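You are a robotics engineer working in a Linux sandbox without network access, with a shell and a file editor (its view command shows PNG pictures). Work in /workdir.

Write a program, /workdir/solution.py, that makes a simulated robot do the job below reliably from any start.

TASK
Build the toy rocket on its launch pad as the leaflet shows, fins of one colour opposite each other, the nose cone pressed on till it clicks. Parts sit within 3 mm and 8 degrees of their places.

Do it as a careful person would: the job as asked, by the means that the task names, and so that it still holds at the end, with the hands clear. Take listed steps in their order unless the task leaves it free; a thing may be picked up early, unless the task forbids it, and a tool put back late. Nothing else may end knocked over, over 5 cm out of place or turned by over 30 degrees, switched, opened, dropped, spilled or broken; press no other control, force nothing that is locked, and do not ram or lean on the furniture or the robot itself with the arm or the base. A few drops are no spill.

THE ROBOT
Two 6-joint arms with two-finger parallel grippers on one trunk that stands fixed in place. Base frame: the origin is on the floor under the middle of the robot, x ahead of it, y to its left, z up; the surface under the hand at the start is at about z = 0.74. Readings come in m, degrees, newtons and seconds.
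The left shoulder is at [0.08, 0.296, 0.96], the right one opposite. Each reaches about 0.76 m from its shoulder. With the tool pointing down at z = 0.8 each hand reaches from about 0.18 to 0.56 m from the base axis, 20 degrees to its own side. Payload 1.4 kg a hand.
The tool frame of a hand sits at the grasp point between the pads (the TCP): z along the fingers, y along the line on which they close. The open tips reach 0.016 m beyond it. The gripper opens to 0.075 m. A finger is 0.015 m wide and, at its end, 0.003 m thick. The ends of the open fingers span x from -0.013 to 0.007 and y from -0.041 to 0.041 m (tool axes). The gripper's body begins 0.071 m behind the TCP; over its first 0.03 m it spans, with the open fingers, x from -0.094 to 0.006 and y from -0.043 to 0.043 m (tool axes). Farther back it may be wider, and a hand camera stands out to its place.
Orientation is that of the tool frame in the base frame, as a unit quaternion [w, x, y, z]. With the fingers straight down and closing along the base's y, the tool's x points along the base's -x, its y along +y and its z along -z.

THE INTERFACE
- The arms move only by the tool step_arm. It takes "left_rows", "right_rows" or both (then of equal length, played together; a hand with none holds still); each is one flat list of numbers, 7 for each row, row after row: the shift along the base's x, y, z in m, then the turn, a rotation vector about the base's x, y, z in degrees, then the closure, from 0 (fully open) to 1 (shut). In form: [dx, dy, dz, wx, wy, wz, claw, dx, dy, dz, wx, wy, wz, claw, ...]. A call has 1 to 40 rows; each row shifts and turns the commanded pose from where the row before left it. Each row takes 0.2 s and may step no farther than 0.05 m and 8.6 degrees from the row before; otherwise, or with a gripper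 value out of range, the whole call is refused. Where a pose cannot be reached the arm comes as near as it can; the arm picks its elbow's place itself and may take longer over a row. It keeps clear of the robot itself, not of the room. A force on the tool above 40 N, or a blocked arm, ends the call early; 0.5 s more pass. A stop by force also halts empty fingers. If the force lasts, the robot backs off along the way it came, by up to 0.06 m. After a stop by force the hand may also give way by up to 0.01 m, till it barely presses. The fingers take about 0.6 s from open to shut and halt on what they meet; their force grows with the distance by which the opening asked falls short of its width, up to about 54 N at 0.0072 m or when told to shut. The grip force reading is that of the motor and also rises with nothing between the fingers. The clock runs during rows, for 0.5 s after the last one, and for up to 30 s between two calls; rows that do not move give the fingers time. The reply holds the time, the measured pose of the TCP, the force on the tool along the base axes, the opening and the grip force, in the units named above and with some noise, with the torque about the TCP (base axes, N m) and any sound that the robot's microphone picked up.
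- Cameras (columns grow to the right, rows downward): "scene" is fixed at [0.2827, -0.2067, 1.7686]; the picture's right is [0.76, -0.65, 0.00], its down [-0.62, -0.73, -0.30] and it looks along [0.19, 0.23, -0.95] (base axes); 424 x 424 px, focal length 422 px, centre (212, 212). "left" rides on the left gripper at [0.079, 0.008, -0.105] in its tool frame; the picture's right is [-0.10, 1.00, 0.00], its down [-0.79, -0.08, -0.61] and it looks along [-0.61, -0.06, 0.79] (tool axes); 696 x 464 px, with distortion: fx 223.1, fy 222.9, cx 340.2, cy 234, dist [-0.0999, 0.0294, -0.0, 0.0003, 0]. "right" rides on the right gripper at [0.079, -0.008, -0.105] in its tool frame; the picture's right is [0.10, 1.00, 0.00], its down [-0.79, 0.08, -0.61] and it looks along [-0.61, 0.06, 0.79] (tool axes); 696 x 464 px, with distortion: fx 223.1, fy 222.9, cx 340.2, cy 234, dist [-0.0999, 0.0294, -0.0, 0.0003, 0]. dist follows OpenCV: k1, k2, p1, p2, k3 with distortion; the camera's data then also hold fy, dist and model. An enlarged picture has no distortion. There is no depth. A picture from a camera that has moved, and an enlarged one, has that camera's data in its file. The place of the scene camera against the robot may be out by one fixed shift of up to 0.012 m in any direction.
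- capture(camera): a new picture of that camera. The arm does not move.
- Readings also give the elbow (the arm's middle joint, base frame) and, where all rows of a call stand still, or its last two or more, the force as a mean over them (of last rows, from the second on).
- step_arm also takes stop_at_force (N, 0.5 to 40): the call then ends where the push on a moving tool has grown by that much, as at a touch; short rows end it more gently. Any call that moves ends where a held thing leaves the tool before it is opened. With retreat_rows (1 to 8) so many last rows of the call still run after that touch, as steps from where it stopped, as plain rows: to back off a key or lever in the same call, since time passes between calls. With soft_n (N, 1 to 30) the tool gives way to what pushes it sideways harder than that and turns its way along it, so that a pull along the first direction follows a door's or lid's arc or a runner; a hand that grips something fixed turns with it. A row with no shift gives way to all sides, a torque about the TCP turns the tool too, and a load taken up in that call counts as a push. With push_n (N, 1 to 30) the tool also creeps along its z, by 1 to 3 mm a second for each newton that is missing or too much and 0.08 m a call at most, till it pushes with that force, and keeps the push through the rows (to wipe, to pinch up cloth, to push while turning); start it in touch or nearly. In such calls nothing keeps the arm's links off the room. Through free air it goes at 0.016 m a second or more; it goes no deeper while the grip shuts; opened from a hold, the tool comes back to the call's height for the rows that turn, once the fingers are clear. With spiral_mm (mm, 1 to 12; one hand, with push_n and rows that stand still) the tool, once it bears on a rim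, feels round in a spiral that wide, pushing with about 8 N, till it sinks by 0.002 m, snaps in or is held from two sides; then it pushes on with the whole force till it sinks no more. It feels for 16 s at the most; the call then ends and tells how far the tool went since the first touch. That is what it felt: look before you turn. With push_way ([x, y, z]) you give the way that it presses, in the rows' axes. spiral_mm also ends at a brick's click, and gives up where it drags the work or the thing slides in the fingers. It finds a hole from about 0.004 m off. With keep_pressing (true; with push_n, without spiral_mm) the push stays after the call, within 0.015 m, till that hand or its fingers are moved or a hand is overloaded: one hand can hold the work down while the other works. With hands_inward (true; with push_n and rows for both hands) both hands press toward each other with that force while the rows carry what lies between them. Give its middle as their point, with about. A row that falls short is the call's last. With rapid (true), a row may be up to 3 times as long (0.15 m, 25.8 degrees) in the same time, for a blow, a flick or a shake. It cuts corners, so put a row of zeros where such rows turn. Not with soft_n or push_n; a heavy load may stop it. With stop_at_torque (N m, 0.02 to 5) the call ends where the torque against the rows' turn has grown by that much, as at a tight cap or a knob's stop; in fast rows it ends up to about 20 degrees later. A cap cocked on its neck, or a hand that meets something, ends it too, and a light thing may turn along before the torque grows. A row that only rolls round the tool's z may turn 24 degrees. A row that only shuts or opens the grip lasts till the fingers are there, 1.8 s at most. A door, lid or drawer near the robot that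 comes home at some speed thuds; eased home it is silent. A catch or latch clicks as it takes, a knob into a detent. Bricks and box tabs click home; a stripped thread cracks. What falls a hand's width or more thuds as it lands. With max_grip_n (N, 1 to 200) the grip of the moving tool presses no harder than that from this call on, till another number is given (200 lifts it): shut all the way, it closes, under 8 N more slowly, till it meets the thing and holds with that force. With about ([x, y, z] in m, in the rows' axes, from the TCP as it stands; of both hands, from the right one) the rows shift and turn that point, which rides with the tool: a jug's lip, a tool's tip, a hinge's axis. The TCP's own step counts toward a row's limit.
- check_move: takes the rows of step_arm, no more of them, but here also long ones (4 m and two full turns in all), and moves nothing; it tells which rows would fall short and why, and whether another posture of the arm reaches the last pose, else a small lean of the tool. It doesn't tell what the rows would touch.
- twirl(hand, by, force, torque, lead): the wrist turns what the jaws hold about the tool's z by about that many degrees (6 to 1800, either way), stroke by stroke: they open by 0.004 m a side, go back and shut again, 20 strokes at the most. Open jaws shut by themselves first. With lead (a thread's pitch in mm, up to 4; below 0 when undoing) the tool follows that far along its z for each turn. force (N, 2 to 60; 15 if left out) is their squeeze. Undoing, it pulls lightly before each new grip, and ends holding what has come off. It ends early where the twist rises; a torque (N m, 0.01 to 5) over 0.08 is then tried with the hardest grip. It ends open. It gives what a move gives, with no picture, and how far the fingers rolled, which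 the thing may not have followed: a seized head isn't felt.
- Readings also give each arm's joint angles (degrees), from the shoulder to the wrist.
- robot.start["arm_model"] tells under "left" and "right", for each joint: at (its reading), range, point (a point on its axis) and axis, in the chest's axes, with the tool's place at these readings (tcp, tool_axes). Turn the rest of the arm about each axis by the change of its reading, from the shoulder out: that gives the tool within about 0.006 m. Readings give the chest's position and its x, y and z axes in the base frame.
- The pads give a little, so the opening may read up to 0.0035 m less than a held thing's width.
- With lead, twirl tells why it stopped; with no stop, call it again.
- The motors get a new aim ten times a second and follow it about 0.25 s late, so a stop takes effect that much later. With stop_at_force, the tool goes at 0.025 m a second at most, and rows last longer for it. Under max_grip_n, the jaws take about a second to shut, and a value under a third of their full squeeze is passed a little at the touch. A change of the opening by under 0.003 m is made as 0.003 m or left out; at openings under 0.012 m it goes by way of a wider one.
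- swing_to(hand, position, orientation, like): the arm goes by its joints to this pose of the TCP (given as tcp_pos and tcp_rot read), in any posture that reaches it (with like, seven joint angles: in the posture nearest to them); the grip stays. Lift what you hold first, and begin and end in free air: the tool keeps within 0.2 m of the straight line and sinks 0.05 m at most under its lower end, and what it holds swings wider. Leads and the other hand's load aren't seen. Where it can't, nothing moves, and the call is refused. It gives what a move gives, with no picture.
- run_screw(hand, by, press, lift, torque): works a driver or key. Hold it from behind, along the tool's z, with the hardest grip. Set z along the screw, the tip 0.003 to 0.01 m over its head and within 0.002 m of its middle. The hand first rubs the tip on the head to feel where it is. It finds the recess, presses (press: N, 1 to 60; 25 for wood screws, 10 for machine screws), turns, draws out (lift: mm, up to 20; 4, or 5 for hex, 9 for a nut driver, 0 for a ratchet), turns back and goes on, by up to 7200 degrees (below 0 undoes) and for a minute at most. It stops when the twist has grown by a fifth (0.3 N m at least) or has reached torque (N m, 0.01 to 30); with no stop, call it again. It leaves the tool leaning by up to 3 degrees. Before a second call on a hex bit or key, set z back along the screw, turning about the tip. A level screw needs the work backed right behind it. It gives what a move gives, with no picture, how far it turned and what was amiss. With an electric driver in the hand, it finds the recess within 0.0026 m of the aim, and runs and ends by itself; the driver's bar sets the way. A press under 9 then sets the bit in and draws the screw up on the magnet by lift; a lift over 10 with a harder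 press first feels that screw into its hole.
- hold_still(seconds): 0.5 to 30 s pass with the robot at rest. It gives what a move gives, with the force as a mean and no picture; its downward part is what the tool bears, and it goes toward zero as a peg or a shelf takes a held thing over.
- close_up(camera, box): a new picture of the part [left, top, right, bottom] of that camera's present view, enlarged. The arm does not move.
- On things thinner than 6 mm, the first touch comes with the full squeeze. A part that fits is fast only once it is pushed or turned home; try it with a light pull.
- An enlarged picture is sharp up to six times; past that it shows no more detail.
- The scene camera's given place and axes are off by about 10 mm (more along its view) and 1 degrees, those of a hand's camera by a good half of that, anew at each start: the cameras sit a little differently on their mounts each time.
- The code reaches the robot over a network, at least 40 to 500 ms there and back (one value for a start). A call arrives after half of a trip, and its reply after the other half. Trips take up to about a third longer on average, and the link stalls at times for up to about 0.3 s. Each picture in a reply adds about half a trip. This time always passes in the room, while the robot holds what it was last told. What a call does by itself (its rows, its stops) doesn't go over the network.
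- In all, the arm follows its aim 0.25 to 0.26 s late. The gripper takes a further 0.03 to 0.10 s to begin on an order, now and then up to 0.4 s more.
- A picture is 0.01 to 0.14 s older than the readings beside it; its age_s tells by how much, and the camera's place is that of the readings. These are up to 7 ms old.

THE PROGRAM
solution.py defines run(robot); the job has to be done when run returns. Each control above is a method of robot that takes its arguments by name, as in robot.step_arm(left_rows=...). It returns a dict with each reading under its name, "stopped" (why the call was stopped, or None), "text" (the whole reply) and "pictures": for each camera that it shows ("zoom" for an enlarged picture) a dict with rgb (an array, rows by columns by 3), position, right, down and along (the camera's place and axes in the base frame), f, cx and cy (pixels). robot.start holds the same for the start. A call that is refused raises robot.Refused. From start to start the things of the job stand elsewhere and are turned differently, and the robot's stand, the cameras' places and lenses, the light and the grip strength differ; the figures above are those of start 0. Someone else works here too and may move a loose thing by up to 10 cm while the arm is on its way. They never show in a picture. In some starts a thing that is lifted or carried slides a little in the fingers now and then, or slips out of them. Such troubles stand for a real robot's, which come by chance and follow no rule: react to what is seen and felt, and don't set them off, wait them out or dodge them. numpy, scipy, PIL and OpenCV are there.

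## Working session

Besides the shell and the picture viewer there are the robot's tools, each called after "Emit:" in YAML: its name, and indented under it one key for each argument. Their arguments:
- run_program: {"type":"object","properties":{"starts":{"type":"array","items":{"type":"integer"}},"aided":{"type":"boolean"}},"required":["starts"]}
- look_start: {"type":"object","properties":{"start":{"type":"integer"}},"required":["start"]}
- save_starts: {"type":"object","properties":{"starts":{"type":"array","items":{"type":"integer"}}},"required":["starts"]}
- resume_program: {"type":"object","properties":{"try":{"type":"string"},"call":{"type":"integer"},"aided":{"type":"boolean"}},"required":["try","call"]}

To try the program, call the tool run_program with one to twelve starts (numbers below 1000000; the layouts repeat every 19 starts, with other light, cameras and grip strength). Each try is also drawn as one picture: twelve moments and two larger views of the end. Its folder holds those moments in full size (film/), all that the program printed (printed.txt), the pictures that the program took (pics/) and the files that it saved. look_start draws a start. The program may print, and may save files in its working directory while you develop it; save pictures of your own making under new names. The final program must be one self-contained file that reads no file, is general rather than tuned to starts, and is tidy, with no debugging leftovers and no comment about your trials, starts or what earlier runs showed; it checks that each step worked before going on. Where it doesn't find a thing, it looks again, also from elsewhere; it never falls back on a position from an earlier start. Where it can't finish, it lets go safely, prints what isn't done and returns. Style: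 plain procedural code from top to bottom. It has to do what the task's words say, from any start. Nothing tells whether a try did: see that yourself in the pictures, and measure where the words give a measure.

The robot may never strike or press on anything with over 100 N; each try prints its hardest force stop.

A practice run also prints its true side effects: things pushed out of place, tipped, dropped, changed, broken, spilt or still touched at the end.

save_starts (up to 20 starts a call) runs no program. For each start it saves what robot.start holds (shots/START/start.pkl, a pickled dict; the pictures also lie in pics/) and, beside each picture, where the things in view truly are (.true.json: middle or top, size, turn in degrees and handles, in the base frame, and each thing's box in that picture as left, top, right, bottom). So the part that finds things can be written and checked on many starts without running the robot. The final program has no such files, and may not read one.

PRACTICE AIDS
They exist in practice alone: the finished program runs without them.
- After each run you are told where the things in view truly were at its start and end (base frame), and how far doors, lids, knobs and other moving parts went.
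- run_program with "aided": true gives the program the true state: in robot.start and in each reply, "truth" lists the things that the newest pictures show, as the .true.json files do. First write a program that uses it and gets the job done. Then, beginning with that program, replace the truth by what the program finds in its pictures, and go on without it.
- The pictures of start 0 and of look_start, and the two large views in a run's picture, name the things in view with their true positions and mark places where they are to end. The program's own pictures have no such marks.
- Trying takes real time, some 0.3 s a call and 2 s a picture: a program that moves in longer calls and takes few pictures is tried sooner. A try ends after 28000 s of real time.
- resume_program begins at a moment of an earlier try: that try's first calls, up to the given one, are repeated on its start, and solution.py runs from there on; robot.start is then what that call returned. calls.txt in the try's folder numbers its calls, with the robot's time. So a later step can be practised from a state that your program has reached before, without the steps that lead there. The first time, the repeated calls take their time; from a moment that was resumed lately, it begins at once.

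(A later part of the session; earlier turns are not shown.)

```bash
cd /workdir && cat dev/p0_base.py dev/p2_arm.py dev/p3_room.py
```

```text
"""Builds the toy rocket on its launch pad, in the leaflet's order.

The hand cameras find each part by fitting its shape to their pictures. The same sightings calibrate the arms.
One hand brings a part to its seat while the other hand's camera watches the joint. Each step is checked in a
picture; after a trouble everything is looked at anew and the step is tried again.

Poses are 4 x 4 matrices, lengths are in metres and angles in degrees (joint angles in radians). The state is
kept in dicts: the room holds the two arms and the things, a thing has a shape and a pose "T", and a view is a
picture with its camera's pose.
"""
from functools import lru_cache

import cv2
import numpy as np
from scipy.interpolate import PchipInterpolator
from scipy.spatial import ConvexHull
from scipy.spatial.distance import cdist
from scipy.spatial.transform import Rotation

MM = 0.001
DEG = np.pi / 180
UP = np.array([0.0, 0.0, 1.0])
BOARD = 0.749  # about the height of the project board; the calibration refines it
GOOD = 0.5  # the share of a shape's edges that a picture must show
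SURE = 0.7  # and the share from which a search looks no further


# ---------------------------------------------------------------- poses

def unit(v):
    v = np.asarray(v, float)
    return v / np.maximum(np.linalg.norm(v, axis=-1, keepdims=True), 1e-12)


def size(v):
    return float(np.linalg.norm(v))


def turn(vector):
    """Rotation matrix of a rotation vector."""
    return cv2.Rodrigues(np.array(vector, float))[0]


def turn_vector(R):
    return Rotation.from_matrix(R).as_rotvec()


def rx(degrees):
    return turn([degrees * DEG, 0, 0])


def ry(degrees):
    return turn([0, degrees * DEG, 0])


def rz(degrees):
    return turn([0, 0, degrees * DEG])


def turn_onto(a, b):
    """The shortest rotation that takes direction a to direction b."""
    a, b = unit(a), unit(b)
    axis = np.cross(a, b)
    return turn(unit(axis) * np.arctan2(size(axis), a @ b))


def squared_up(M):
    """The rotation that is nearest to the matrix."""
    u, _, v = np.linalg.svd(M)
    return u @ v


def pose(R=np.eye(3), p=(0, 0, 0)):
    T = np.eye(4)
    T[:3, :3], T[:3, 3] = R, p
    return T


def inv(T):
    return pose(T[:3, :3].T, -T[:3, :3].T @ T[:3, 3])


def apply(T, points):
    return np.asarray(points, float) @ T[:3, :3].T + T[:3, 3]


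def shifted(T, shift):
    return pose(T[:3, :3], T[:3, 3] + shift)


def turned(T, R, centre):
    return pose(R, centre - R @ centre) @ T


def gap(T, goal):
    """Shift and rotation vector that take pose T to the goal."""
    return np.r_[goal[:3, 3] - T[:3, 3], turn_vector(goal[:3, :3] @ T[:3, :3].T)]


def heading(v):
    """The direction's angle about the vertical."""
    return np.arctan2(v[1], v[0]) / DEG


def tilt(T):
    """The angle between the pose's z and the vertical."""
    return np.arccos(np.clip(T[2, 2], -1, 1)) / DEG


def wrapped(angle, period=360):
    return (angle + period / 2) % period - period / 2


def ramp(x, lo, hi):
    """Goes from 0 to 1 as x goes from lo to hi."""
    return np.clip((x - lo) / (hi - lo), 0, 1)
from p1_vision import *


# ---------------------------------------------------------------- the arms

JOINTS = [0, 1, 3, 4, 5, 6]
STIFFNESS = np.array([80, 80, 80, 10, 10, 10.0])  # N m per radian
SLACK = np.array([0.45, 1.05, 1.0, 1.0, 0.65, 0.6]) * DEG  # how far friction makes a joint trail its aim
BACKLASH = np.array([0.12, 0.04, 0.03, 0.04, 0.07, 0.03]) * DEG  # how far its reading runs ahead of it


class Trouble(Exception):
    """A step did not work."""


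def hand_turn(yaw, lean):
    """The tool pointing down, then leaning its tips towards the heading yaw."""
    return rz(yaw) @ ry(-lean) @ np.diag([-1.0, 1.0, -1.0])


def read_pose(reply, side):
    w, x, y, z = reply[side + "_tcp_rot"]
    return pose(Rotation.from_quat([x, y, z, w]).as_matrix(), reply[side + "_tcp_pos"])


def camera_pose(picture):
    return pose(squared_up(np.c_[picture["right"], picture["down"], picture["along"]]), picture["position"])


def new_arm(robot, side):
    """q: the joints' readings; aim: what they were last told; errors: of the six readings and of the camera's
    mount; slack: how far to aim ahead, for each way of each joint; lift: the weight that it carries."""
    start = robot.start
    model, lens = start["arm_model"][side], start["pictures"][side]
    chest = pose(squared_up(np.array(start["chest axes"]).T), start["chest position"])
    tool = chest @ pose(squared_up(np.array(model["tool_axes"]).T), model["tcp"])
    mount = inv(read_pose(start, side)) @ camera_pose(lens)
    at, limits, points, axes = (np.array([model[key][j] for j in JOINTS], float) for key in ("at", "range", "point", "axis"))
    arm = dict(robot=robot, side=side, at=at * DEG, limits=limits * DEG, points=apply(chest, points),
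               axes=unit(axes @ chest[:3, :3].T), tool=tool, lens=lens, told_mount=mount, mount=mount, mount_score=0.4,
               errors=np.zeros(12), slack=np.array([-SLACK, SLACK]), claw=0.0, holds=None, lift=0.0,
               clicked=False, adrift=False, casts=[])
    arm["q"] = arm["aim"] = read_joints(arm, start)
    take_reading(arm, start)
    return arm


def chain(arm, q):
    """The tool's pose at these joint angles, its rates of motion, and the joints' places."""
    T, points, axes = np.eye(4), np.zeros((6, 3)), np.zeros((6, 3))
    for j, (point, axis) in enumerate(zip(arm["points"], arm["axes"])):
        points[j], axes[j] = T[:3, :3] @ point + T[:3, 3], T[:3, :3] @ axis
        R = turn(axis * (q[j] - arm["at"][j]))
        T = T @ pose(R, point - R @ point)
    T = T @ arm["tool"]
    return T, np.vstack([np.cross(axes, T[:3, 3] - points).T, axes.T]), points


def solve_chain(arm, goal, q):
    """Joint angles near q that reach the goal, or None."""
    weight = np.array([1, 1, 1, 0.2, 0.2, 0.2])
    for _ in range(25):
        T, J, _ = chain(arm, q)
        miss, J = gap(T, goal) * weight, J * weight[:, None]
        if size(miss) < 2e-6:
            return q
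        step = np.linalg.solve(J.T @ J + 1e-5 * np.eye(6), J.T @ miss)
        q = q + step * min(1, 0.5 / np.abs(step).max())
    return None


def tool_pose(arm, q=None):
    """Where the tool truly is at these joint readings."""
    return chain(arm, (arm["q"] if q is None else q) + arm["errors"][:6])[0]


def joints_for(arm, goal, near=None):
    """The joint readings that truly put the tool at the goal, or None."""
    q = solve_chain(arm, goal, (arm["q"] if near is None else near) + arm["errors"][:6])
    return None if q is None else q - arm["errors"][:6]


def joint_room(arm, q):
    """Degrees to the nearest joint limit, or to the stretched or folded elbow."""
    joints = chain(arm, q)[2]
    bend = np.arccos(unit(joints[2] - joints[1]) @ unit(joints[3] - joints[2])) / DEG
    return min(np.min(q - arm["limits"][:, 0]) / DEG, np.min(arm["limits"][:, 1] - q) / DEG, bend - 25, 160 - q[2] / DEG)


def read_joints(arm, reply):
    """The joint readings, made finer with the tool's pose."""
    q = np.array(reply[arm["side"] + "_joint angles"])[JOINTS] * DEG
    T, J, _ = chain(arm, q)
    weight = np.repeat([1 / 5e-5, 1 / 7e-4], 3)
    J, miss = J * weight[:, None], gap(T, read_pose(reply, arm["side"])) * weight
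    return q + np.linalg.solve(J.T @ J + np.eye(6) / 6e-4 ** 2, J.T @ miss)


def past_backlash(arm, read):
    """Where the joints are, given what their motors read."""
    lead = arm["aim"] - read - arm["slack"].mean(0)
    resting = np.clip(arm["q"], read - BACKLASH, read + BACKLASH)
    return np.where(np.abs(lead) > SLACK / 2, read - np.sign(lead) * BACKLASH, resting)


def take_reading(arm, reply):
    arm["q"] = past_backlash(arm, read_joints(arm, reply))
    arm["width"] = reply[arm["side"] + "_gripper_width"]
    arm["clicked"] |= any(sound in reply.get("text", "") for sound in ("heard: snap", "heard: click"))
    arm["reply"] = reply  # DEV


def play(arm, aims, **options):
    """Commands these joint angles, one row each."""
    rows, last = [], chain(arm, arm["aim"])[0]
    for aim in aims:
        T = chain(arm, aim)[0]
        step = gap(last, T) / [1, 1, 1, DEG, DEG, DEG]
        count = int(max(size(step[:3]) / 0.049, size(step[3:]) / 8.5)) + 1
        rows += [[*(step / count), arm["claw"]]] * count
        last = T
    arm["aim"] = aims[-1]
    for first in range(0, len(rows), 40):
        flat = [float(x) for row in rows[first:first + 40] for x in row]
        reply = arm["robot"].step_arm(**{arm["side"] + "_rows": flat}, **options)
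        take_reading(arm, reply)
        if reply["stopped"] or "out of reach" in reply["text"]:
            for halted in (arm, arm["other"]) if reply["stopped"] else (arm,):
                halted.update(aim=read_joints(halted, reply), slack=np.array([-SLACK, SLACK]), adrift=True)
            raise Trouble("the %s arm was %s" % (arm["side"], reply["stopped"] or "at the end of its reach"))


def pushing(arm, q, force, point=None):
    """How far the joints have to be aimed ahead to press with this force at the point."""
    T, J, _ = chain(arm, q + arm["errors"][:6])
    lever = np.zeros(3) if point is None else point - T[:3, 3]
    return J.T @ np.r_[force, np.cross(lever, force)] / STIFFNESS


def follow(arm, path, rest=1, free=True):
    """Takes the joints along the path. Each is aimed ahead by the slack that its friction needs;
    where the way is free, what is left over at the end teaches the slack."""
    aims, last, lead, run = [], arm["q"], arm["slack"].mean(0), np.zeros(6)
    for q in path:
        step = np.where(np.abs(q - last) > 0.06 * DEG, q - last, 0)
        lead = np.select([step > 0, step < 0], arm["slack"][::-1], lead)
        run = np.where(run * step < 0, 0, run) + step
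        last = last + step
        aims.append(last + lead + pushing(arm, last, UP * arm["lift"]))
    play(arm, aims + aims[-1:] * rest)
    if free:
        taught = np.array([run < -0.8 * DEG, run > 0.8 * DEG])
        left_over = np.clip(last - arm["q"], -1.5 * DEG, 1.5 * DEG)
        arm["slack"] = np.clip(arm["slack"] + 0.3 * taught * left_over, -2.4 * DEG, 2.4 * DEG)


def eased(count):
    """Shares of a way, up to 1, that start and end gently."""
    return (1 - np.cos(np.arange(1, count + 1) / count * np.pi)) / 2


def joint_line(start, end, pace=4):
    return [start + s * (end - start) for s in eased(int(np.abs(end - start).max() / DEG / pace) + 3)]


def tool_line(arm, start, goal, pace=0.012):
    """Joint angles that take the tool straight from those at the start to the goal, or None."""
    T, path = tool_pose(arm, start), [start]
    way, least = gap(T, goal), min(2, joint_room(arm, start) - 0.1)
    for s in eased(int(max(size(way[:3]), 0.2 * size(way[3:])) / pace) + 3):
        path.append(joints_for(arm, pose(turn(s * way[3:]) @ T[:3, :3], T[:3, 3] + s * way[:3]), path[-1]))
        if path[-1] is None or joint_room(arm, path[-1]) < least:
            return None
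    return path[1:]


def glide(arm, goal, pace=0.012, free=True):
    """Takes the tool straight to the goal."""
    path = tool_line(arm, arm["q"], goal, pace)
    if path is None:
        raise Trouble("a place is out of the %s arm's reach" % arm["side"])
    follow(arm, path, free=free)


def settle(arm, goal, within=0.0012, tries=5, free=True):
    """Glides to the goal and corrects what the friction leaves, aiming farther where a joint sticks."""
    glide(arm, goal, free=free)
    usual = arm["slack"]
    for _ in range(tries):
        if size(gap(tool_pose(arm), goal)[:3]) < within:
            break
        q = joints_for(arm, goal)
        way = np.sign(q - arm["q"]) * (np.abs(q - arm["q"]) > 0.15 * DEG)
        follow(arm, [np.where(way, q, arm["q"])], free=False)
        more = arm["slack"] - usual + 0.6 * np.array([way < 0, way > 0]) * (q - arm["q"])
        arm["slack"] = usual + np.clip(more, -DEG, DEG)
    arm["slack"] = usual


def aim_anew(arm):
    """After a stop, the commanded pose is only roughly known. This tells it to the robot outright."""
    T = chain(arm, arm["aim"])[0]
    orientation, like = np.roll(Rotation.from_matrix(T[:3, :3]).as_quat(), 1), np.insert(arm["aim"] / DEG, 2, 0)
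    arm["adrift"] = False
    take_reading(arm, arm["robot"].swing_to(hand=arm["side"], position=T[:3, 3].tolist(),
                                            orientation=orientation.tolist(), like=like.tolist()))


def set_jaws(arm, opening, force=30):
    arm["claw"] = float(np.clip(1 - opening / 0.075, 0, 1))
    play(arm, [arm["aim"]] * (7 if opening == 0 else 3), max_grip_n=force)


def relax(arm):
    """Takes all strain off the joints."""
    play(arm, [arm["q"] + arm["slack"].mean(0) + pushing(arm, arm["q"], UP * arm["lift"])])
from p2_arm import *


# ---------------------------------------------------------------- keeping clear

@lru_cache(maxsize=None)
def hand_balls(opening):
    """Balls (x, y, z, radius) in the tool's axes that cover the hand."""
    levels = np.array([(16, -6, 3), (1, -19, 5.5), (-12, -27, 8), (-35, -42, 18), (-50, -90, 32), (-72, -92, 34)], float)
    balls = [(79, 0, -105, 26), (40, 0, -125, 16), (-44, 0, -110, 42), (-44, 0, -150, 40), (-85, 0, -190, 36)]
    balls += [(x, y, -88, 16) for x in (-80, -44, -8) for y in (-45, 0, 45)]
    for z in (16, 9, 1, -6, -12, -20, -28, -35, -43, -50, -61, -72):
        back, thick = (np.interp(-z, -levels[:, 0], levels[:, k]) for k in (1, 2))
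        balls += [(x, s * (opening / MM / 2 + t), z, 0) for s in (-1, 1) for t in (0, thick)
                  for x in np.linspace(5.5, back, 2 + int(-back / 15))]
    return np.array(balls) * MM


def arm_balls(arm, q, opening):
    """Balls that cover the hand and, as the last eight, the forearm and the wrist."""
    T, _, joints = chain(arm, q + arm["errors"][:6])
    hand = hand_balls(round(opening, 3))
    links = [joints[j] + s * (joints[j + 1] - joints[j]) for j in (2, 3) for s in (0.25, 0.5, 0.75, 1)]
    return np.vstack([np.c_[apply(T, hand[:, :3]), hand[:, 3]], np.c_[links, np.full(8, 0.045)]])


def deck_room(balls):
    """The room between the balls and the deck that the arms stand on."""
    return np.min(np.maximum(balls[:, 0] - 0.155, balls[:, 2] - 0.9) - balls[:, 3])


def body_room(arm, q, opening):
    """The room between the hand and the robot's body. The robot goes by its readings for that."""
    balls = arm_balls(arm, q - arm["errors"][:6], opening)[:-8]
    return min(deck_room(balls), np.min(np.linalg.norm(balls[:, :3] - chain(arm, q)[2][1], axis=1) - balls[:, 3]) - 0.055)


def distance_to(thing, balls):
    """About how far the nearest of the balls is from the thing."""
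    shape, points = thing["shape"], apply(inv(thing["T"]), balls[:, :3])
    rough = np.linalg.norm(points - shape["middle"], axis=1) - shape["reach"] - balls[:, 3]
    near = rough < 0.04
    if not near.any():
        return rough.min()
    return min(((points[near] @ planes[:, :3].T + planes[:, 3]).max(1) - balls[near, 3]).min() for planes in shape["solids"])


def holding(room, name):
    """The arm that holds the named thing, if any."""
    return next((arm for arm in room["arms"] if arm["holds"] == name), None)


def loose_things(room, but=()):
    """The things whose places are known and that no hand holds."""
    return [thing for name, thing in room["things"].items()
            if thing["T"] is not None and name not in but and not holding(room, name)]


def rocket_parts(room):
    """The pad and all that is mounted on it."""
    return ["pad"] + [name for name, thing in room["things"].items() if thing["on"] and thing["on"][0] != "holder"]


def room_between(arm, balls):
    """The room between the balls and the other arm."""
    other = arm["other"]
    theirs = arm_balls(other, other["q"], other["width"])[::-1]
    theirs = theirs[(theirs[:, 3] > 0) | (np.arange(len(theirs)) % 4 == 0)]
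    return np.min(cdist(balls[:, :3], theirs[:, :3]) - balls[:, 3:] - theirs[:, 3]) - 0.012


def clearance(room, arm, q, opening=None, load=None, but=(), floor=None, alone=False):
    """The least room round the arm, and round its load (shape, pose in the tool), at these joint angles.
    Room over the floor counts double, as its height is well known."""
    opening = arm["width"] if opening is None else opening
    balls = arm_balls(arm, q, opening)
    floor = room["floor"] if floor is None else floor
    least = min(body_room(arm, q, opening), 2 * (np.min(balls[:, 2] - balls[:, 3]) - floor))
    if load is not None:
        skin = apply(tool_pose(arm, q) @ load[1], load[0]["skin"])
        balls = np.vstack([balls, np.c_[skin, np.zeros(len(skin))]])
    x, _, z, r = balls.T
    leaflet = room["far"] + 0.25 * (z - room["floor"]) - x - r
    if not alone:
        least = min(least, room_between(arm, balls))
    return min(least, deck_room(balls), leaflet.min(), *(distance_to(thing, balls) for thing in loose_things(room, but)))


def posture(arm, goal):
    """The joint readings for this tool pose in the arm's usual posture, or None."""
    way = goal[:3, 3] - arm["points"][0]
    if size(apply(goal, [-0.044, 0, -0.19]) - arm["points"][1]) > 0.62:
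        return None
    guess = np.array([heading(way) * arm["axes"][0, 2], 20, 90, 45, 90, 0]) * DEG
    ahead = chain(arm, guess)[0]
    twist = (turn_onto(ahead[:3, 2], goal[:3, 2]) @ ahead[:3, :3]).T @ goal[:3, :3]
    guess[5] = heading(twist[:, 0]) * DEG * np.sign(chain(arm, guess)[1][3:, 5] @ ahead[:3, 2])
    q = joints_for(arm, goal, guess)
    return q if q is not None and joint_room(arm, q) > 3 and body_room(arm, q, 0.03) > 0 else None


def load_of(room, arm):
    return (room["things"][arm["holds"]]["shape"], arm["grip"]) if arm["holds"] else None


def travel(room, arm, goal):
    """Goes to the goal by the joints, over whatever stands in the way."""
    end = posture(arm, goal)
    if end is None:
        raise Trouble("a place is out of the %s arm's reach" % arm["side"])
    load, here, routes = load_of(room, arm), tool_pose(arm), []
    first, last = (clearance(room, arm, q, load=load) for q in (arm["q"], end))
    enough = min(0.02, min(first, last) - 0.2 * abs(min(first, last)))
    for height in (0, 0.88, 0.92, 0.96, 1.0, None):
        if height is None:
            stops = [posture(arm, T) for T in (shifted(here, [0, 0, 0.04]), home_pose(arm), shifted(goal, [0, 0, 0.04]))]
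        else:
            stops = [posture(arm, shifted(T, UP * (height - T[2, 3]))) for T in (here, goal) if T[2, 3] < height - 0.01]
        stops = [arm["q"]] + [q for q in stops if q is not None] + [end]
        path = [q for a, b in zip(stops, stops[1:]) for q in joint_line(a, b)]
        routes.append((min(clearance(room, arm, q, load=load) for q in path), path))
        if routes[-1][0] >= enough:
            break
    note("travel", arm["side"], goal[:3, 3], "routes", np.array([r[0] for r in routes]) * 1e3, enough * 1e3)  # DEV
    least, path = max(routes, key=lambda route: route[0])
    if least < min(first, 0) - 0.012:
        raise Trouble("the %s arm's way is blocked" % arm["side"])
    follow(arm, path)


def side_of(arm):
    """1 for the left arm, -1 for the right one."""
    return np.sign(arm["points"][0, 1])


def home_pose(arm):
    return pose(hand_turn(0, 25), [0.29, 0.36 * side_of(arm), 1.02])


def go_home(room, arm):
    """Takes the hand up and to its own side, out of the way."""
    if size(gap(tool_pose(arm), home_pose(arm))[:3]) > 0.03:
        travel(room, arm, home_pose(arm))
    if arm["adrift"]:
        aim_anew(arm)


def bearing(arm, point):
    """The heading from the shoulder to the point."""
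    return heading(point - arm["points"][0])
```

```bash
cd /workdir && cat dev/p4_look.py dev/p5_survey.py
```

```text
from p3_room import *


# ---------------------------------------------------------------- pictures and calibration

def camera_of(arm, q):
    """Where the hand's camera truly is at these joint readings."""
    return tool_pose(arm, q) @ pose(turn(arm["errors"][9:]), arm["errors"][6:9]) @ arm["mount"]


def balanced(arm, picture, whole):
    """The picture, smoothed and rid of the colour cast that the camera's whole views show on the green board."""
    rgb = cv2.GaussianBlur(picture["rgb"].astype(np.float32), (0, 0), 0.8)
    board = rgb[paint_share(rgb, "green") > 0.5] if whole else []
    if len(board) > 1500:
        colour = np.median(board, axis=0)
        arm["casts"].append(np.clip(colour / colour[1] / BOARD_COLOUR, 0.75, 1.3))
    return np.minimum(rgb / np.median(arm["casts"] or [np.ones(3)], axis=0), 255).astype(np.float32)


def photograph(arm, point=None, extent=0.14):
    """An enlarged picture of so many metres round the point; without a point, the whole view."""
    lens = arm["lens"]
    full = np.array(lens["rgb"].shape[1::-1])
    middle, half = full / 2, full / 2
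    if point is not None:
        p = apply(inv(camera_of(arm, arm["q"])), point)
        xy = p[:2] / max(p[2], 0.02)
        bulge = np.polyval([lens["dist"][1], lens["dist"][0], 1], min(xy @ xy, 3))
        half = half / np.clip(full[1] * size(p) / extent / lens["f"], 1, 6)
        middle = np.clip([lens["cx"], lens["cy"]] + lens["f"] * xy * bulge, half, full - half)
    box = [int(round(x)) for x in (*(middle - half), *(middle + half))]
    picture = arm["robot"].close_up(camera=arm["side"], box=box)["pictures"]["zoom"]
    arm["q"] = past_backlash(arm, solve_chain(arm, camera_pose(picture) @ inv(arm["told_mount"]), arm["q"]))
    return dict(rgb=balanced(arm, picture, point is None), maps={}, f=picture["f"],
                c=np.array([picture["cx"], picture["cy"]]) - 0.5, arm=arm, q=arm["q"], T=camera_of(arm, arm["q"]))


def find_fingers(arm):
    """Learns from the fingers in its picture how the camera sits on the hand."""
    view = photograph(arm, apply(tool_pose(arm), [0.005, 0, 0.008]), 0.095)
    view["rgb"] *= 40 / max(np.percentile(view["rgb"].max(2), 10), 5)
    view["T"] = arm["told_mount"]
    way = view["T"][:3, 2]
    guesses = [pose(p=way * depth) for depth in np.linspace(-0.021, 0.021, 11)]
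    T, score = locate(view, fingers_shape(arm["width"]), guesses, 0.0119, (0.004, 0.15))
    note("fingers", arm["side"], score, T[:3, 3] * 1e3, turn_vector(T[:3, :3]) / DEG)  # DEV
    if score > arm["mount_score"]:
        arm["mount"], arm["mount_score"] = inv(T) @ arm["told_mount"], score


def sighting_terms(room, shape, sighting):
    """Where one sighting puts the thing, how that changes with the calibration, and how sure it is."""
    arm, q, seen, score = sighting
    camera = camera_of(arm, q)
    T = camera @ seen
    centre = apply(T, shape["middle"])
    tool, J, _ = chain(arm, q + arm["errors"][:6])
    R, zero = tool[:3, :3], np.zeros((3, 3))
    J = np.hstack([J, np.block([[R, zero], [zero, R]])])
    J[:3] += np.cross(J[3:].T, centre - tool[:3, 3]).T
    rates = np.zeros((6, 25))
    first = 12 * (arm is room["arms"][1])
    rates[:, first:first + 12] = J
    way = centre - camera[:3, 3]
    place = 0.0007 ** 2 * np.eye(3) + 0.01 ** 2 * np.outer(way, way)
    slant = (shape["wobble"] * DEG) ** 2 * (np.eye(3) + 1e6 * shape["round"] * np.outer(T[:3, 2], T[:3, 2]))
    return T, rates, np.linalg.inv(np.block([[place, zero], [zero, slant]])) * (0.05 + ramp(score, 0.55, 0.8))


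def carry_along(room):
    """Parts that are mounted go where the part under them goes."""
    for thing in room["things"].values():
        base = thing["on"] and room["things"][thing["on"][0]]
        if base and base["T"] is not None and not thing["sightings"]:
            thing["T"] = base["T"] @ thing["on"][1]


def calibrate(room):
    """Sets the errors of both arms' joints and cameras, and the board's height, so that all
    sightings of one thing agree and standing things stand level on the board."""
    arms = room["arms"]
    spread = np.array(([2.5 * DEG] * 6 + [0.0005] * 3 + [0.6 * DEG] * 3) * 2 + [0.004])
    for _ in range(4):
        x = np.r_[arms[0]["errors"], arms[1]["errors"], room["floor"] - BOARD]
        H, pull = np.diag(spread ** -2), -x / spread ** 2
        for shape, raised, sightings in room["series"]:
            terms = [sighting_terms(room, shape, s) for s in sightings]
            last = terms[-1][0]
            if tilt(last) < 12 and shape["stands"]:
                level = pose(turn_onto(last[:3, 2], UP) @ last[:3, :3], [*last[:2, 3], room["floor"] + raised])
                rates = np.zeros((6, 25))
                rates[2, 24] = 1
                terms.append((level, rates, np.diag([0, 0, 0.0005 ** -2, (0.15 * DEG) ** -2, (0.15 * DEG) ** -2, 0])))
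            offsets = np.array([np.r_[apply(T, shape["middle"]), np.cross(last[:3, 2], T[:3, 2]) if shape["round"]
                                      else gap(last, T)[3:]] for T, _, _ in terms])
            rates, trust = (np.array([term[k] for term in terms]) for k in (1, 2))
            offsets -= offsets[len(sightings) - 1]
            sure = trust
            for _ in range(3):
                mean = np.linalg.solve(sure.sum(0), np.einsum("nij,nj->i", sure, offsets))
                miss = np.einsum("ni,nij,nj->n", offsets - mean, trust, offsets - mean)
                sure = trust / (1 + miss / room["leeway"])[:, None, None]
            rates = rates - np.linalg.solve(sure.sum(0), (sure @ rates).sum(0))
            H += np.einsum("nia,nij,njb->ab", rates, sure, rates, optimize=True)
            pull -= np.einsum("nia,nij,nj->a", rates, sure, offsets - mean)
        x += np.linalg.solve(H, pull)
        arms[0]["errors"], arms[1]["errors"], room["floor"] = x[:12], x[12:24], BOARD + x[24]
    for thing in room["things"].values():
        if thing["sightings"]:
            arm, q, seen, _ = thing["sightings"][-1]
            thing["T"] = camera_of(arm, q) @ seen
    carry_along(room)


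def nearest_alike(shape, T, other):
    """Of the poses that look like T, the one that is turned most like the other."""
    angle = heading(T[:3, :3].T @ turn_onto(other[:3, 2], T[:3, 2]) @ other[:3, 0])
    return T @ pose(rz(angle - (wrapped(angle, 360 / shape["folds"]) if shape["folds"] else 0)))


def riders_of(room, thing):
    """All that is mounted on the thing, or on its riders."""
    first = [other for other in room["things"].values() if other["on"] and room["things"][other["on"][0]] is thing]
    return first + [rider for other in first for rider in riders_of(room, other)]


def record(room, thing, view, T, score):
    """Takes note that the view shows the thing at this pose."""
    shape = thing["shape"]
    if thing["T"] is not None:
        T = nearest_alike(shape, T, thing["T"])
        way = gap(thing["T"], T)
        if size(way[:3]) > room["stray"] or (not shape["round"] and size(way[3:]) > 15 * DEG):
            note("moved", way[:3] * 1e3, way[3:] / DEG)  # DEV
            thing["sightings"] = []
    if not thing["sightings"]:
        room["series"].append((shape, thing["raised"], thing["sightings"]))
    thing["sightings"].append((view["arm"], view["q"], inv(view["T"]) @ T, score))
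    for rider in riders_of(room, thing):
        rider["sightings"] = []
    calibrate(room)
    view["T"] = camera_of(view["arm"], view["q"])


def fingers_of(room):
    """The shapes and poses of both hands' fingers."""
    return [(fingers_shape(round(arm["width"], 3)), tool_pose(arm)) for arm in room["arms"]]


def hiders_of(room, name):
    """The shapes that may hide parts of the named thing."""
    thing, hiders = room["things"][name], fingers_of(room)
    if thing["T"] is not None:
        hiders += [(other["shape"], other["T"]) for other in room["things"].values()
                   if other is not thing and other["T"] is not None and size(other["T"][:3, 3] - thing["T"][:3, 3]) < 0.13
                   and not (name == "holder" and in_holder(other))]
    return hiders


def middle_of(thing):
    return apply(thing["T"], thing["shape"]["middle"])


def is_fin(thing):
    return "fin" in thing["shape"]


def in_holder(thing):
    return bool(thing["on"]) and thing["on"][0] == "holder"


def appearance(room, name):
    """The named thing's shape. The holder is seen together with its fins."""
    fins = [fin for fin in room["things"].values() if name == "holder" and in_holder(fin)]
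    return dict(room["things"][name]["shape"], cargo=[(fin_shape("yellow or blue"), fin["on"][1]) for fin in fins])


def foot_of(shape, T):
    """The height of the shape's lowest point at this pose."""
    return apply(T, shape["skin"])[:, 2].min()


def sight(room, view, name, guess, limit=0.012):
    """Where the view shows the named thing, near the guess, and how well."""
    shape, hiders, fits = appearance(room, name), hiders_of(room, name), []
    for move in [np.eye(4), *shape["decoys"]]:
        T, _ = locate(view, shape, [guess @ move], limit, (limit, 3), hiders)
        fits.append(refit(view, shape, T, (limit, 3), hiders))
        if fits[-1][1] > 0.8:
            break
    else:
        fits.append(refit(view, shape, guess, (limit, 3), hiders))
    T, score = best_fit(fits)
    T = nearest_alike(shape, T, guess)
    shown(view, shape, T, score, hiders)  # DEV
    note("  sight", name, view["arm"]["side"], np.array([f[1] for f in fits]), gap(guess, T) / [MM, MM, MM, DEG, DEG, DEG])  # DEV
    return T, score


def spot(room, arm, name, limit=0.012, beside=None):
    """Looks for the thing where it is thought to be, the more widely the farther off it was last seen.
    Gives the view, which also takes in the thing beside it. A fin that is seen edge-on shows
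    little of its distance, so it keeps its height."""
    thing, other = room["things"][name], room["things"][beside or name]
    limit = max([limit] + [0.055 * size(seen[:3, 3]) for _, _, seen, _ in thing["sightings"][-1:]])
    extent = min(0.165, 2.2 * (thing["shape"]["reach"] + limit)) + 0.8 * size(middle_of(other) - middle_of(thing))
    view = photograph(arm, (middle_of(thing) + middle_of(other)) / 2, extent)
    T, score = sight(room, view, name, thing["T"], limit)
    if score < GOOD:
        raise Trouble("the %s is not where it was" % name)
    middle = apply(T, thing["shape"]["middle"])
    way = unit(middle - view["T"][:3, 3])
    if is_fin(thing) and abs(way @ T[:3, 1]) < 0.3:
        T = shifted(T, way * np.clip((middle - middle_of(thing))[2] / max(-way[2], 0.3), -0.015, 0.015))
    record(room, thing, view, T, score)
    return view


def stands_proud(room, view, name):
    """How far the view shows a mounted part above its place; infinite if it doesn't show it there."""
    thing, hiders = room["things"][name], hiders_of(room, name)
    T, score = best_fit(refit(view, thing["shape"], thing["T"] @ pose(p=height * UP), (0.0005, 0.7), hiders, (5, 4, 3))
                        for height in np.arange(0, 0.044, 0.0015))
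    shown(view, thing["shape"], T, score, hiders)  # DEV
    note("  proud", name, score, gap(thing["T"], T) / [MM, MM, MM, DEG, DEG, DEG])  # DEV
    return (inv(thing["T"]) @ T)[2, 3] if score > 0.42 else np.inf


def resting_poses(room, shape, view, uv):
    """The ways in which the shape may rest with its coloured mark at this pixel."""
    for slant in shape["rests"] + shape["leans"]:
        standing = np.arange(0, 360 / shape["folds"] if shape["folds"] else 1, 22.5)
        for yaw in standing if abs(slant[2, 2]) > 0.99 else np.arange(0, 360, 15):
            T = pose(rz(yaw) @ slant)
            mark = apply(T, shape["mark"])
            yield shifted(T, on_level(view, uv, room["floor"] + mark[2] - foot_of(shape, T)) - mark)


def blobs(room, view, paint):
    """The middle pixels of the patches of this paint that may be parts on the table, nearest first."""
    mask = cv2.dilate((paint_share(view["rgb"], paint) > 0.5).astype(np.uint8), np.ones((5, 5)))
    _, _, boxes, middles = cv2.connectedComponentsWithStats(mask)
    patches = []
    for box, uv in zip(boxes[1:], middles[1:]):
        point = on_level(view, uv, room["floor"] + 0.025)
        width = max(box[2:4] - 4) * apply(inv(view["T"]), point)[2] / view["f"]
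        if 0.018 < width < 0.22 and box[4] > 60 and 0.17 < point[0] < room["far"] + 0.1 and abs(point[1]) < 0.65:
            patches.append((point[0], uv))
    return [uv for _, uv in sorted(patches, key=lambda patch: patch[0])]


def on_level(view, uv, height):
    """The point at this height that the pixel shows."""
    eye, way = view["T"][:3, 3], ray(view, uv)
    return eye + way * (height - eye[2]) / min(way[2], -1e-3)


def covers(view, thing, uv):
    """Whether the pixel lies on the thing."""
    hull = cv2.convexHull(project(view, apply(thing["T"], thing["shape"]["skin"])).astype(np.float32))
    return cv2.pointPolygonTest(hull, (float(uv[0]), float(uv[1])), True) > -4


def laden(room, name):
    """The named thing's appearance, with its edges hidden where parts are mounted on it."""
    thing, shape = room["things"][name], appearance(room, name)
    solids = [planes @ inv(rider["T"]) @ thing["T"] for rider in riders_of(room, thing) if not in_holder(rider)
              for planes in rider["shape"]["solids"]]
    return dict(shape, solids=shape["solids"] + solids)


def may_rest(room, shape, T):
    """Whether a part can lie at this pose, as the parts that are drawn on the leaflet can't."""
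    askew = min(abs(tilt(T) - tilt(slant)) for slant in shape["rests"])
    beyond = apply(T, shape["middle"])[0] - room["far"]
    return -0.024 < foot_of(shape, T) - room["floor"] < 0.03 and beyond < (0.05 if askew < 8 else -0.02)


def find_near(room, view, shape, point, guesses=()):
    """The best fit of a shape that rests in any way near the point."""
    guesses, hiders = [*resting_poses(room, shape, view, project(view, point)), *guesses], fingers_of(room)
    T, _ = locate(view, shape, guesses, 0.04, (0.03, 5), hiders, keep=4 + len(shape["leans"]) // 2)
    return refit(view, shape, T, (0.03, 5), hiders, (7, 5, 4, 3))


def believable(room, name, T, score, scores):
    """Whether a fit shows the named thing. It must not be a fin's twin, nor a worse fit than one elsewhere."""
    thing = room["things"][name]
    middle = apply(T, thing["shape"]["middle"])
    twin = any(other is not thing and other["T"] is not None and is_fin(other) and size(middle_of(other) - middle) < 0.02
               and other["shape"]["paint"] == thing["shape"]["paint"] for other in room["things"].values())
    worse = name in scores and size(middle - middle_of(thing)) > room["stray"] and score < min(scores[name], 0.8)
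    return score > 0.55 and may_rest(room, thing["shape"], T) and not twin and not worse


def search(room, arm, names, scores):
    """Looks over the arm's whole view for the named things. The scores keep how well each has been seen."""
    wide, things, seen = photograph(arm), room["things"], {}
    room["wide"].append(wide)
    for paint in dict.fromkeys(things[name]["shape"]["sign"] for name in names):
        patches, zooms = blobs(room, wide, paint), 0
        while patches and zooms < 4:
            wanted = [name for name in names if seen.get(name, 0) < SURE and things[name]["shape"]["sign"] == paint]
            if not wanted:
                break
            wide["T"] = camera_of(arm, wide["q"])
            known = {name: thing for name, thing in things.items() if thing["T"] is not None}
            uv = patches.pop(np.argmin([sum(covers(wide, thing, uv) * (-3 if name in wanted else 1)
                                            for name, thing in known.items()) for uv in patches]))
            if any(covers(wide, known[name], uv) for name in seen):
                continue
            point, reach = on_level(wide, uv, room["floor"] + 0.025), max(things[name]["shape"]["reach"] for name in wanted)
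            view, fits = photograph(arm, point, 0.035 + 2.2 * reach), []
            zooms += 1
            for name in wanted:
                T, score = find_near(room, view, laden(room, name), point, [things[name]["T"]] * (name in known))
                shown(view, laden(room, name), T, score)  # DEV
                note("search", name, arm["side"], point, score, T[:3, 3], tilt(T), foot_of(things[name]["shape"], T))  # DEV
                if believable(room, name, T, score, scores):
                    fits.append((score, name, T))
            if fits:
                score, name, T = max(fits, key=lambda f: f[0])
                record(room, things[name], view, T, score)
                seen[name], scores[name] = score, max(score, scores.get(name, 0))


def viewing_pose(arm, point, yaw, lean, distance, above=22):
    """The tool's pose from which its camera sees the point, so many degrees above the picture's middle."""
    R = hand_turn(yaw, lean)
    way = R @ arm["mount"][:3, :3] @ rx(above) @ UP
    return pose(R, point - distance * way - R @ arm["mount"][:3, 3])


def look_from(room, arm, point, yaw, lean, distance):
    """Takes the camera to look at the point, from as near to this heading, lean and distance as it can."""
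    changes = block((0, -12, 12, -25, 25, -45, 45), (0, -8, 8, -16, 16, -28), (0, 0.02, 0.04, 0.07, 0.11))
    for aside, more_lean, farther in sorted(changes, key=lambda change: np.abs(change) @ [1 / 15, 1 / 10, 1 / 0.03]):
        T = viewing_pose(arm, point, yaw + aside, lean + more_lean, distance + farther)
        q = posture(arm, T)
        if q is not None and clearance(room, arm, q, load=load_of(room, arm)) > 0.02:
            note("look from", arm["side"], aside, more_lean, farther)  # DEV
            return travel(room, arm, T)
    raise Trouble("no place to look from")
from p4_look import *


# ---------------------------------------------------------------- finding the parts

FINS = ["first yellow fin", "second yellow fin", "first blue fin", "second blue fin"]
HOLDER_PLACES = [pose(rz(180), [0.024, y, 0.004]) for y in (0.054, 0.018, -0.018, -0.054)]


def new_thing(shape, on=None):
    """on: the part that it is mounted on and its pose there; raised: its height over the board."""
    return dict(shape=shape, T=None, sightings=[], on=on, raised=0.0)


def new_room(robot):
    """floor: the board's height; far: how far ahead the way is free of the leaflet; series: the sightings of each
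    thing while it stood still; stray: the shift from which a thing counts as moved; leeway: how much a sighting
    may disagree; doubt: how many tries of this step have failed after the first."""
    things = dict(pad=new_thing(pad_shape()), hub=new_thing(hub_shape()), holder=new_thing(holder_shape()),
                  tube=new_thing(tube_shape()), cone=new_thing(cone_shape()))
    for name, place in zip(FINS, HOLDER_PLACES):
        things[name] = new_thing(fin_shape(name.split()[1]), ("holder", place))
    left, right = new_arm(robot, "left"), new_arm(robot, "right")
    left["other"], right["other"] = right, left
    return dict(arms=[left, right], things=things, floor=BOARD, far=0.62,
                series=[], wide=[], stray=0.07, leeway=400, doubt=0, dice=np.random.default_rng(0))


def lookouts(arm):
    """Poses from which the hand's camera looks over the table."""
    s = side_of(arm)
    places = [(0.27, 0.17, 1.03, -25, 20), (0.27, 0.36, 1.02, 5, 26), (0.33, 0.16, 0.98, -75, 14), (0.36, 0.12, 1.0, -5, 30),
              (0.24, 0.22, 0.96, -30, 0), (0.4, 0.3, 1.02, -60, 35), (0.3, 0.42, 1.0, 40, 20)]
    return [pose(hand_turn(s * yaw, lean), [x, s * y, z]) for x, y, z, yaw, lean in places]


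def look_round(room, names, again=((), ())):
    """Searches for the named things from one lookout after another, till each has been seen well. From its
    first three, each arm also looks at those listed for it, even when they have been."""
    scores = {}
    for numbers in ((0, 1, 2), (3, 4, 5, 6)):
        for arm, own in zip(room["arms"], again):
            for number in numbers:
                unsure = [name for name in names if scores.get(name, 0) < SURE]
                wanted = list(dict.fromkeys(unsure + list(own) * (number < 3)))
                if wanted:
                    travel(room, arm, lookouts(arm)[number])
                    if arm["mount_score"] < 0.65 and not arm["holds"]:
                        find_fingers(arm)
                    search(room, arm, wanted, scores)
            go_home(room, arm)
    missing = [name for name in names if name not in scores]
    if missing:
        raise Trouble("can't find the " + " or the ".join(missing))


def survey(room):
    """Finds all parts that are not in the hands. The first time, it also calibrates the arms by them."""
    things = room["things"]
    for arm in sorted(room["arms"], key=lambda arm: -side_of(arm) * tool_pose(arm)[1, 3]):
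        go_home(room, arm)
    for thing in things.values():
        thing["sightings"] = []
    names = [name for name, thing in things.items() if not (thing["on"] or is_fin(thing) or holding(room, name))]
    if "board" in room:
        look_round(room, names)
    else:
        look_round(room, names, (names, ["hub", "holder", "pad"]))
        room["stray"], room["leeway"] = 0.02, 20
        calibrate(room)
        room["board"] = board_outline(room)
        note("board", room["board"].min(0), room["board"].max(0))  # DEV
    room["wide"] = []
    reaches = [apply(thing["T"], thing["shape"]["skin"])[:, 0].max() for thing in loose_things(room)]
    room["far"] = 0.02 + max(room["board"][:, 0].max(), *reaches)
    versus(room)  # DEV


def board_outline(room):
    """The corners of the green board."""
    grid = np.stack(np.meshgrid(np.arange(0.1, 0.75, 0.004), np.arange(-0.6, 0.6, 0.004), [room["floor"]]), -1)[:, :, 0]
    votes = 0
    for view in room["wide"]:
        view["T"] = camera_of(view["arm"], view["q"])
        uv, share = project(view, grid).astype(np.float32), paint_share(view["rgb"], "green").astype(np.float32)
        votes = votes + cv2.remap(share, uv[..., 0], uv[..., 1], cv2.INTER_LINEAR)
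    green = cv2.morphologyEx((votes > 1.2).astype(np.uint8), cv2.MORPH_OPEN, np.ones((5, 5)))
    _, labels, boxes, _ = cv2.connectedComponentsWithStats(green)
    points = grid[labels == 1 + boxes[1:, 4].argmax()][:, :2]
    return cv2.boxPoints(cv2.minAreaRect(points.astype(np.float32)))


def size_up(room, name):
    """A loose fin may lean on something, and one view can mistake how. This fits it to two close views."""
    fin = room["things"][name]
    shape, point, views, starts = fin["shape"], middle_of(fin), [], [fin["T"]]
    arm = room["arms"][int(point[1] < 0.04)]
    go_home(room, arm["other"])
    for aside in (35, -35):
        look_from(room, arm, point, bearing(arm, point) + aside, 10, 0.22)
        views.append(photograph(arm, point, 0.14))
        T, _ = find_near(room, views[-1], shape, point, [fin["T"]])
        way = unit(apply(T, shape["middle"]) - views[-1]["T"][:3, 3])
        starts += [shifted(T, depth * way) for depth in np.arange(-0.02, 0.021, 0.005)]
    T, score = best_fit(fit(views, shape, start, (0.01, 5)) for start in starts)
    for view in views: shown(view, shape, T, score)  # DEV
    note("size up", name, score, apply(T, shape["middle"]), tilt(T), heading(T[:3, 0]), gap(fin["T"], T) / [MM, MM, MM, DEG, DEG, DEG])  # DEV
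    if score > 0.4:
        fin["sightings"] = []
        record(room, fin, views[-1], T, score)


def find_fins(room):
    """Looks which fin stands in each place of the holder, and searches the table for the rest."""
    arm, things, holder = room["arms"][1], room["things"], room["things"]["holder"]
    names = [name for name in FINS if name not in rocket_parts(room) and not holding(room, name)]
    places = list(HOLDER_PLACES)
    for aside in (45, -40):
        if not names:
            return
        go_home(room, room["arms"][0])
        look_from(room, arm, middle_of(holder) + 0.015 * UP, aside, 10, 0.22)
        view = photograph(arm, middle_of(holder), 0.165)
        T, score = sight(room, view, "holder", holder["T"], 0.02)
        if score > GOOD:
            record(room, holder, view, T, score)
        for place in list(places):
            hiders = [(holder["shape"], holder["T"])]
            hiders += [(fin_shape("blue"), holder["T"] @ other) for other in HOLDER_PLACES if other is not place]
            fits = [(locate(view, things[name]["shape"], [holder["T"] @ place], 0.006, (0.002, 2), hiders)[1], name)
                    for name in names]
            score, name = max(fits, key=lambda f: f[0], default=(0, None))
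            note("fin", name, np.array([f[0] for f in fits]))  # DEV
            if score > 0.45:
                things[name].update(on=("holder", place), sightings=[])
                names, places = [n for n in names if n != name], [p for p in places if p is not place]
        for name in names:
            things[name].update(on=None, T=None, sightings=[])
        carry_along(room)
    go_home(room, arm)
    look_round(room, names)
    for name in names:
        size_up(room, name)
```

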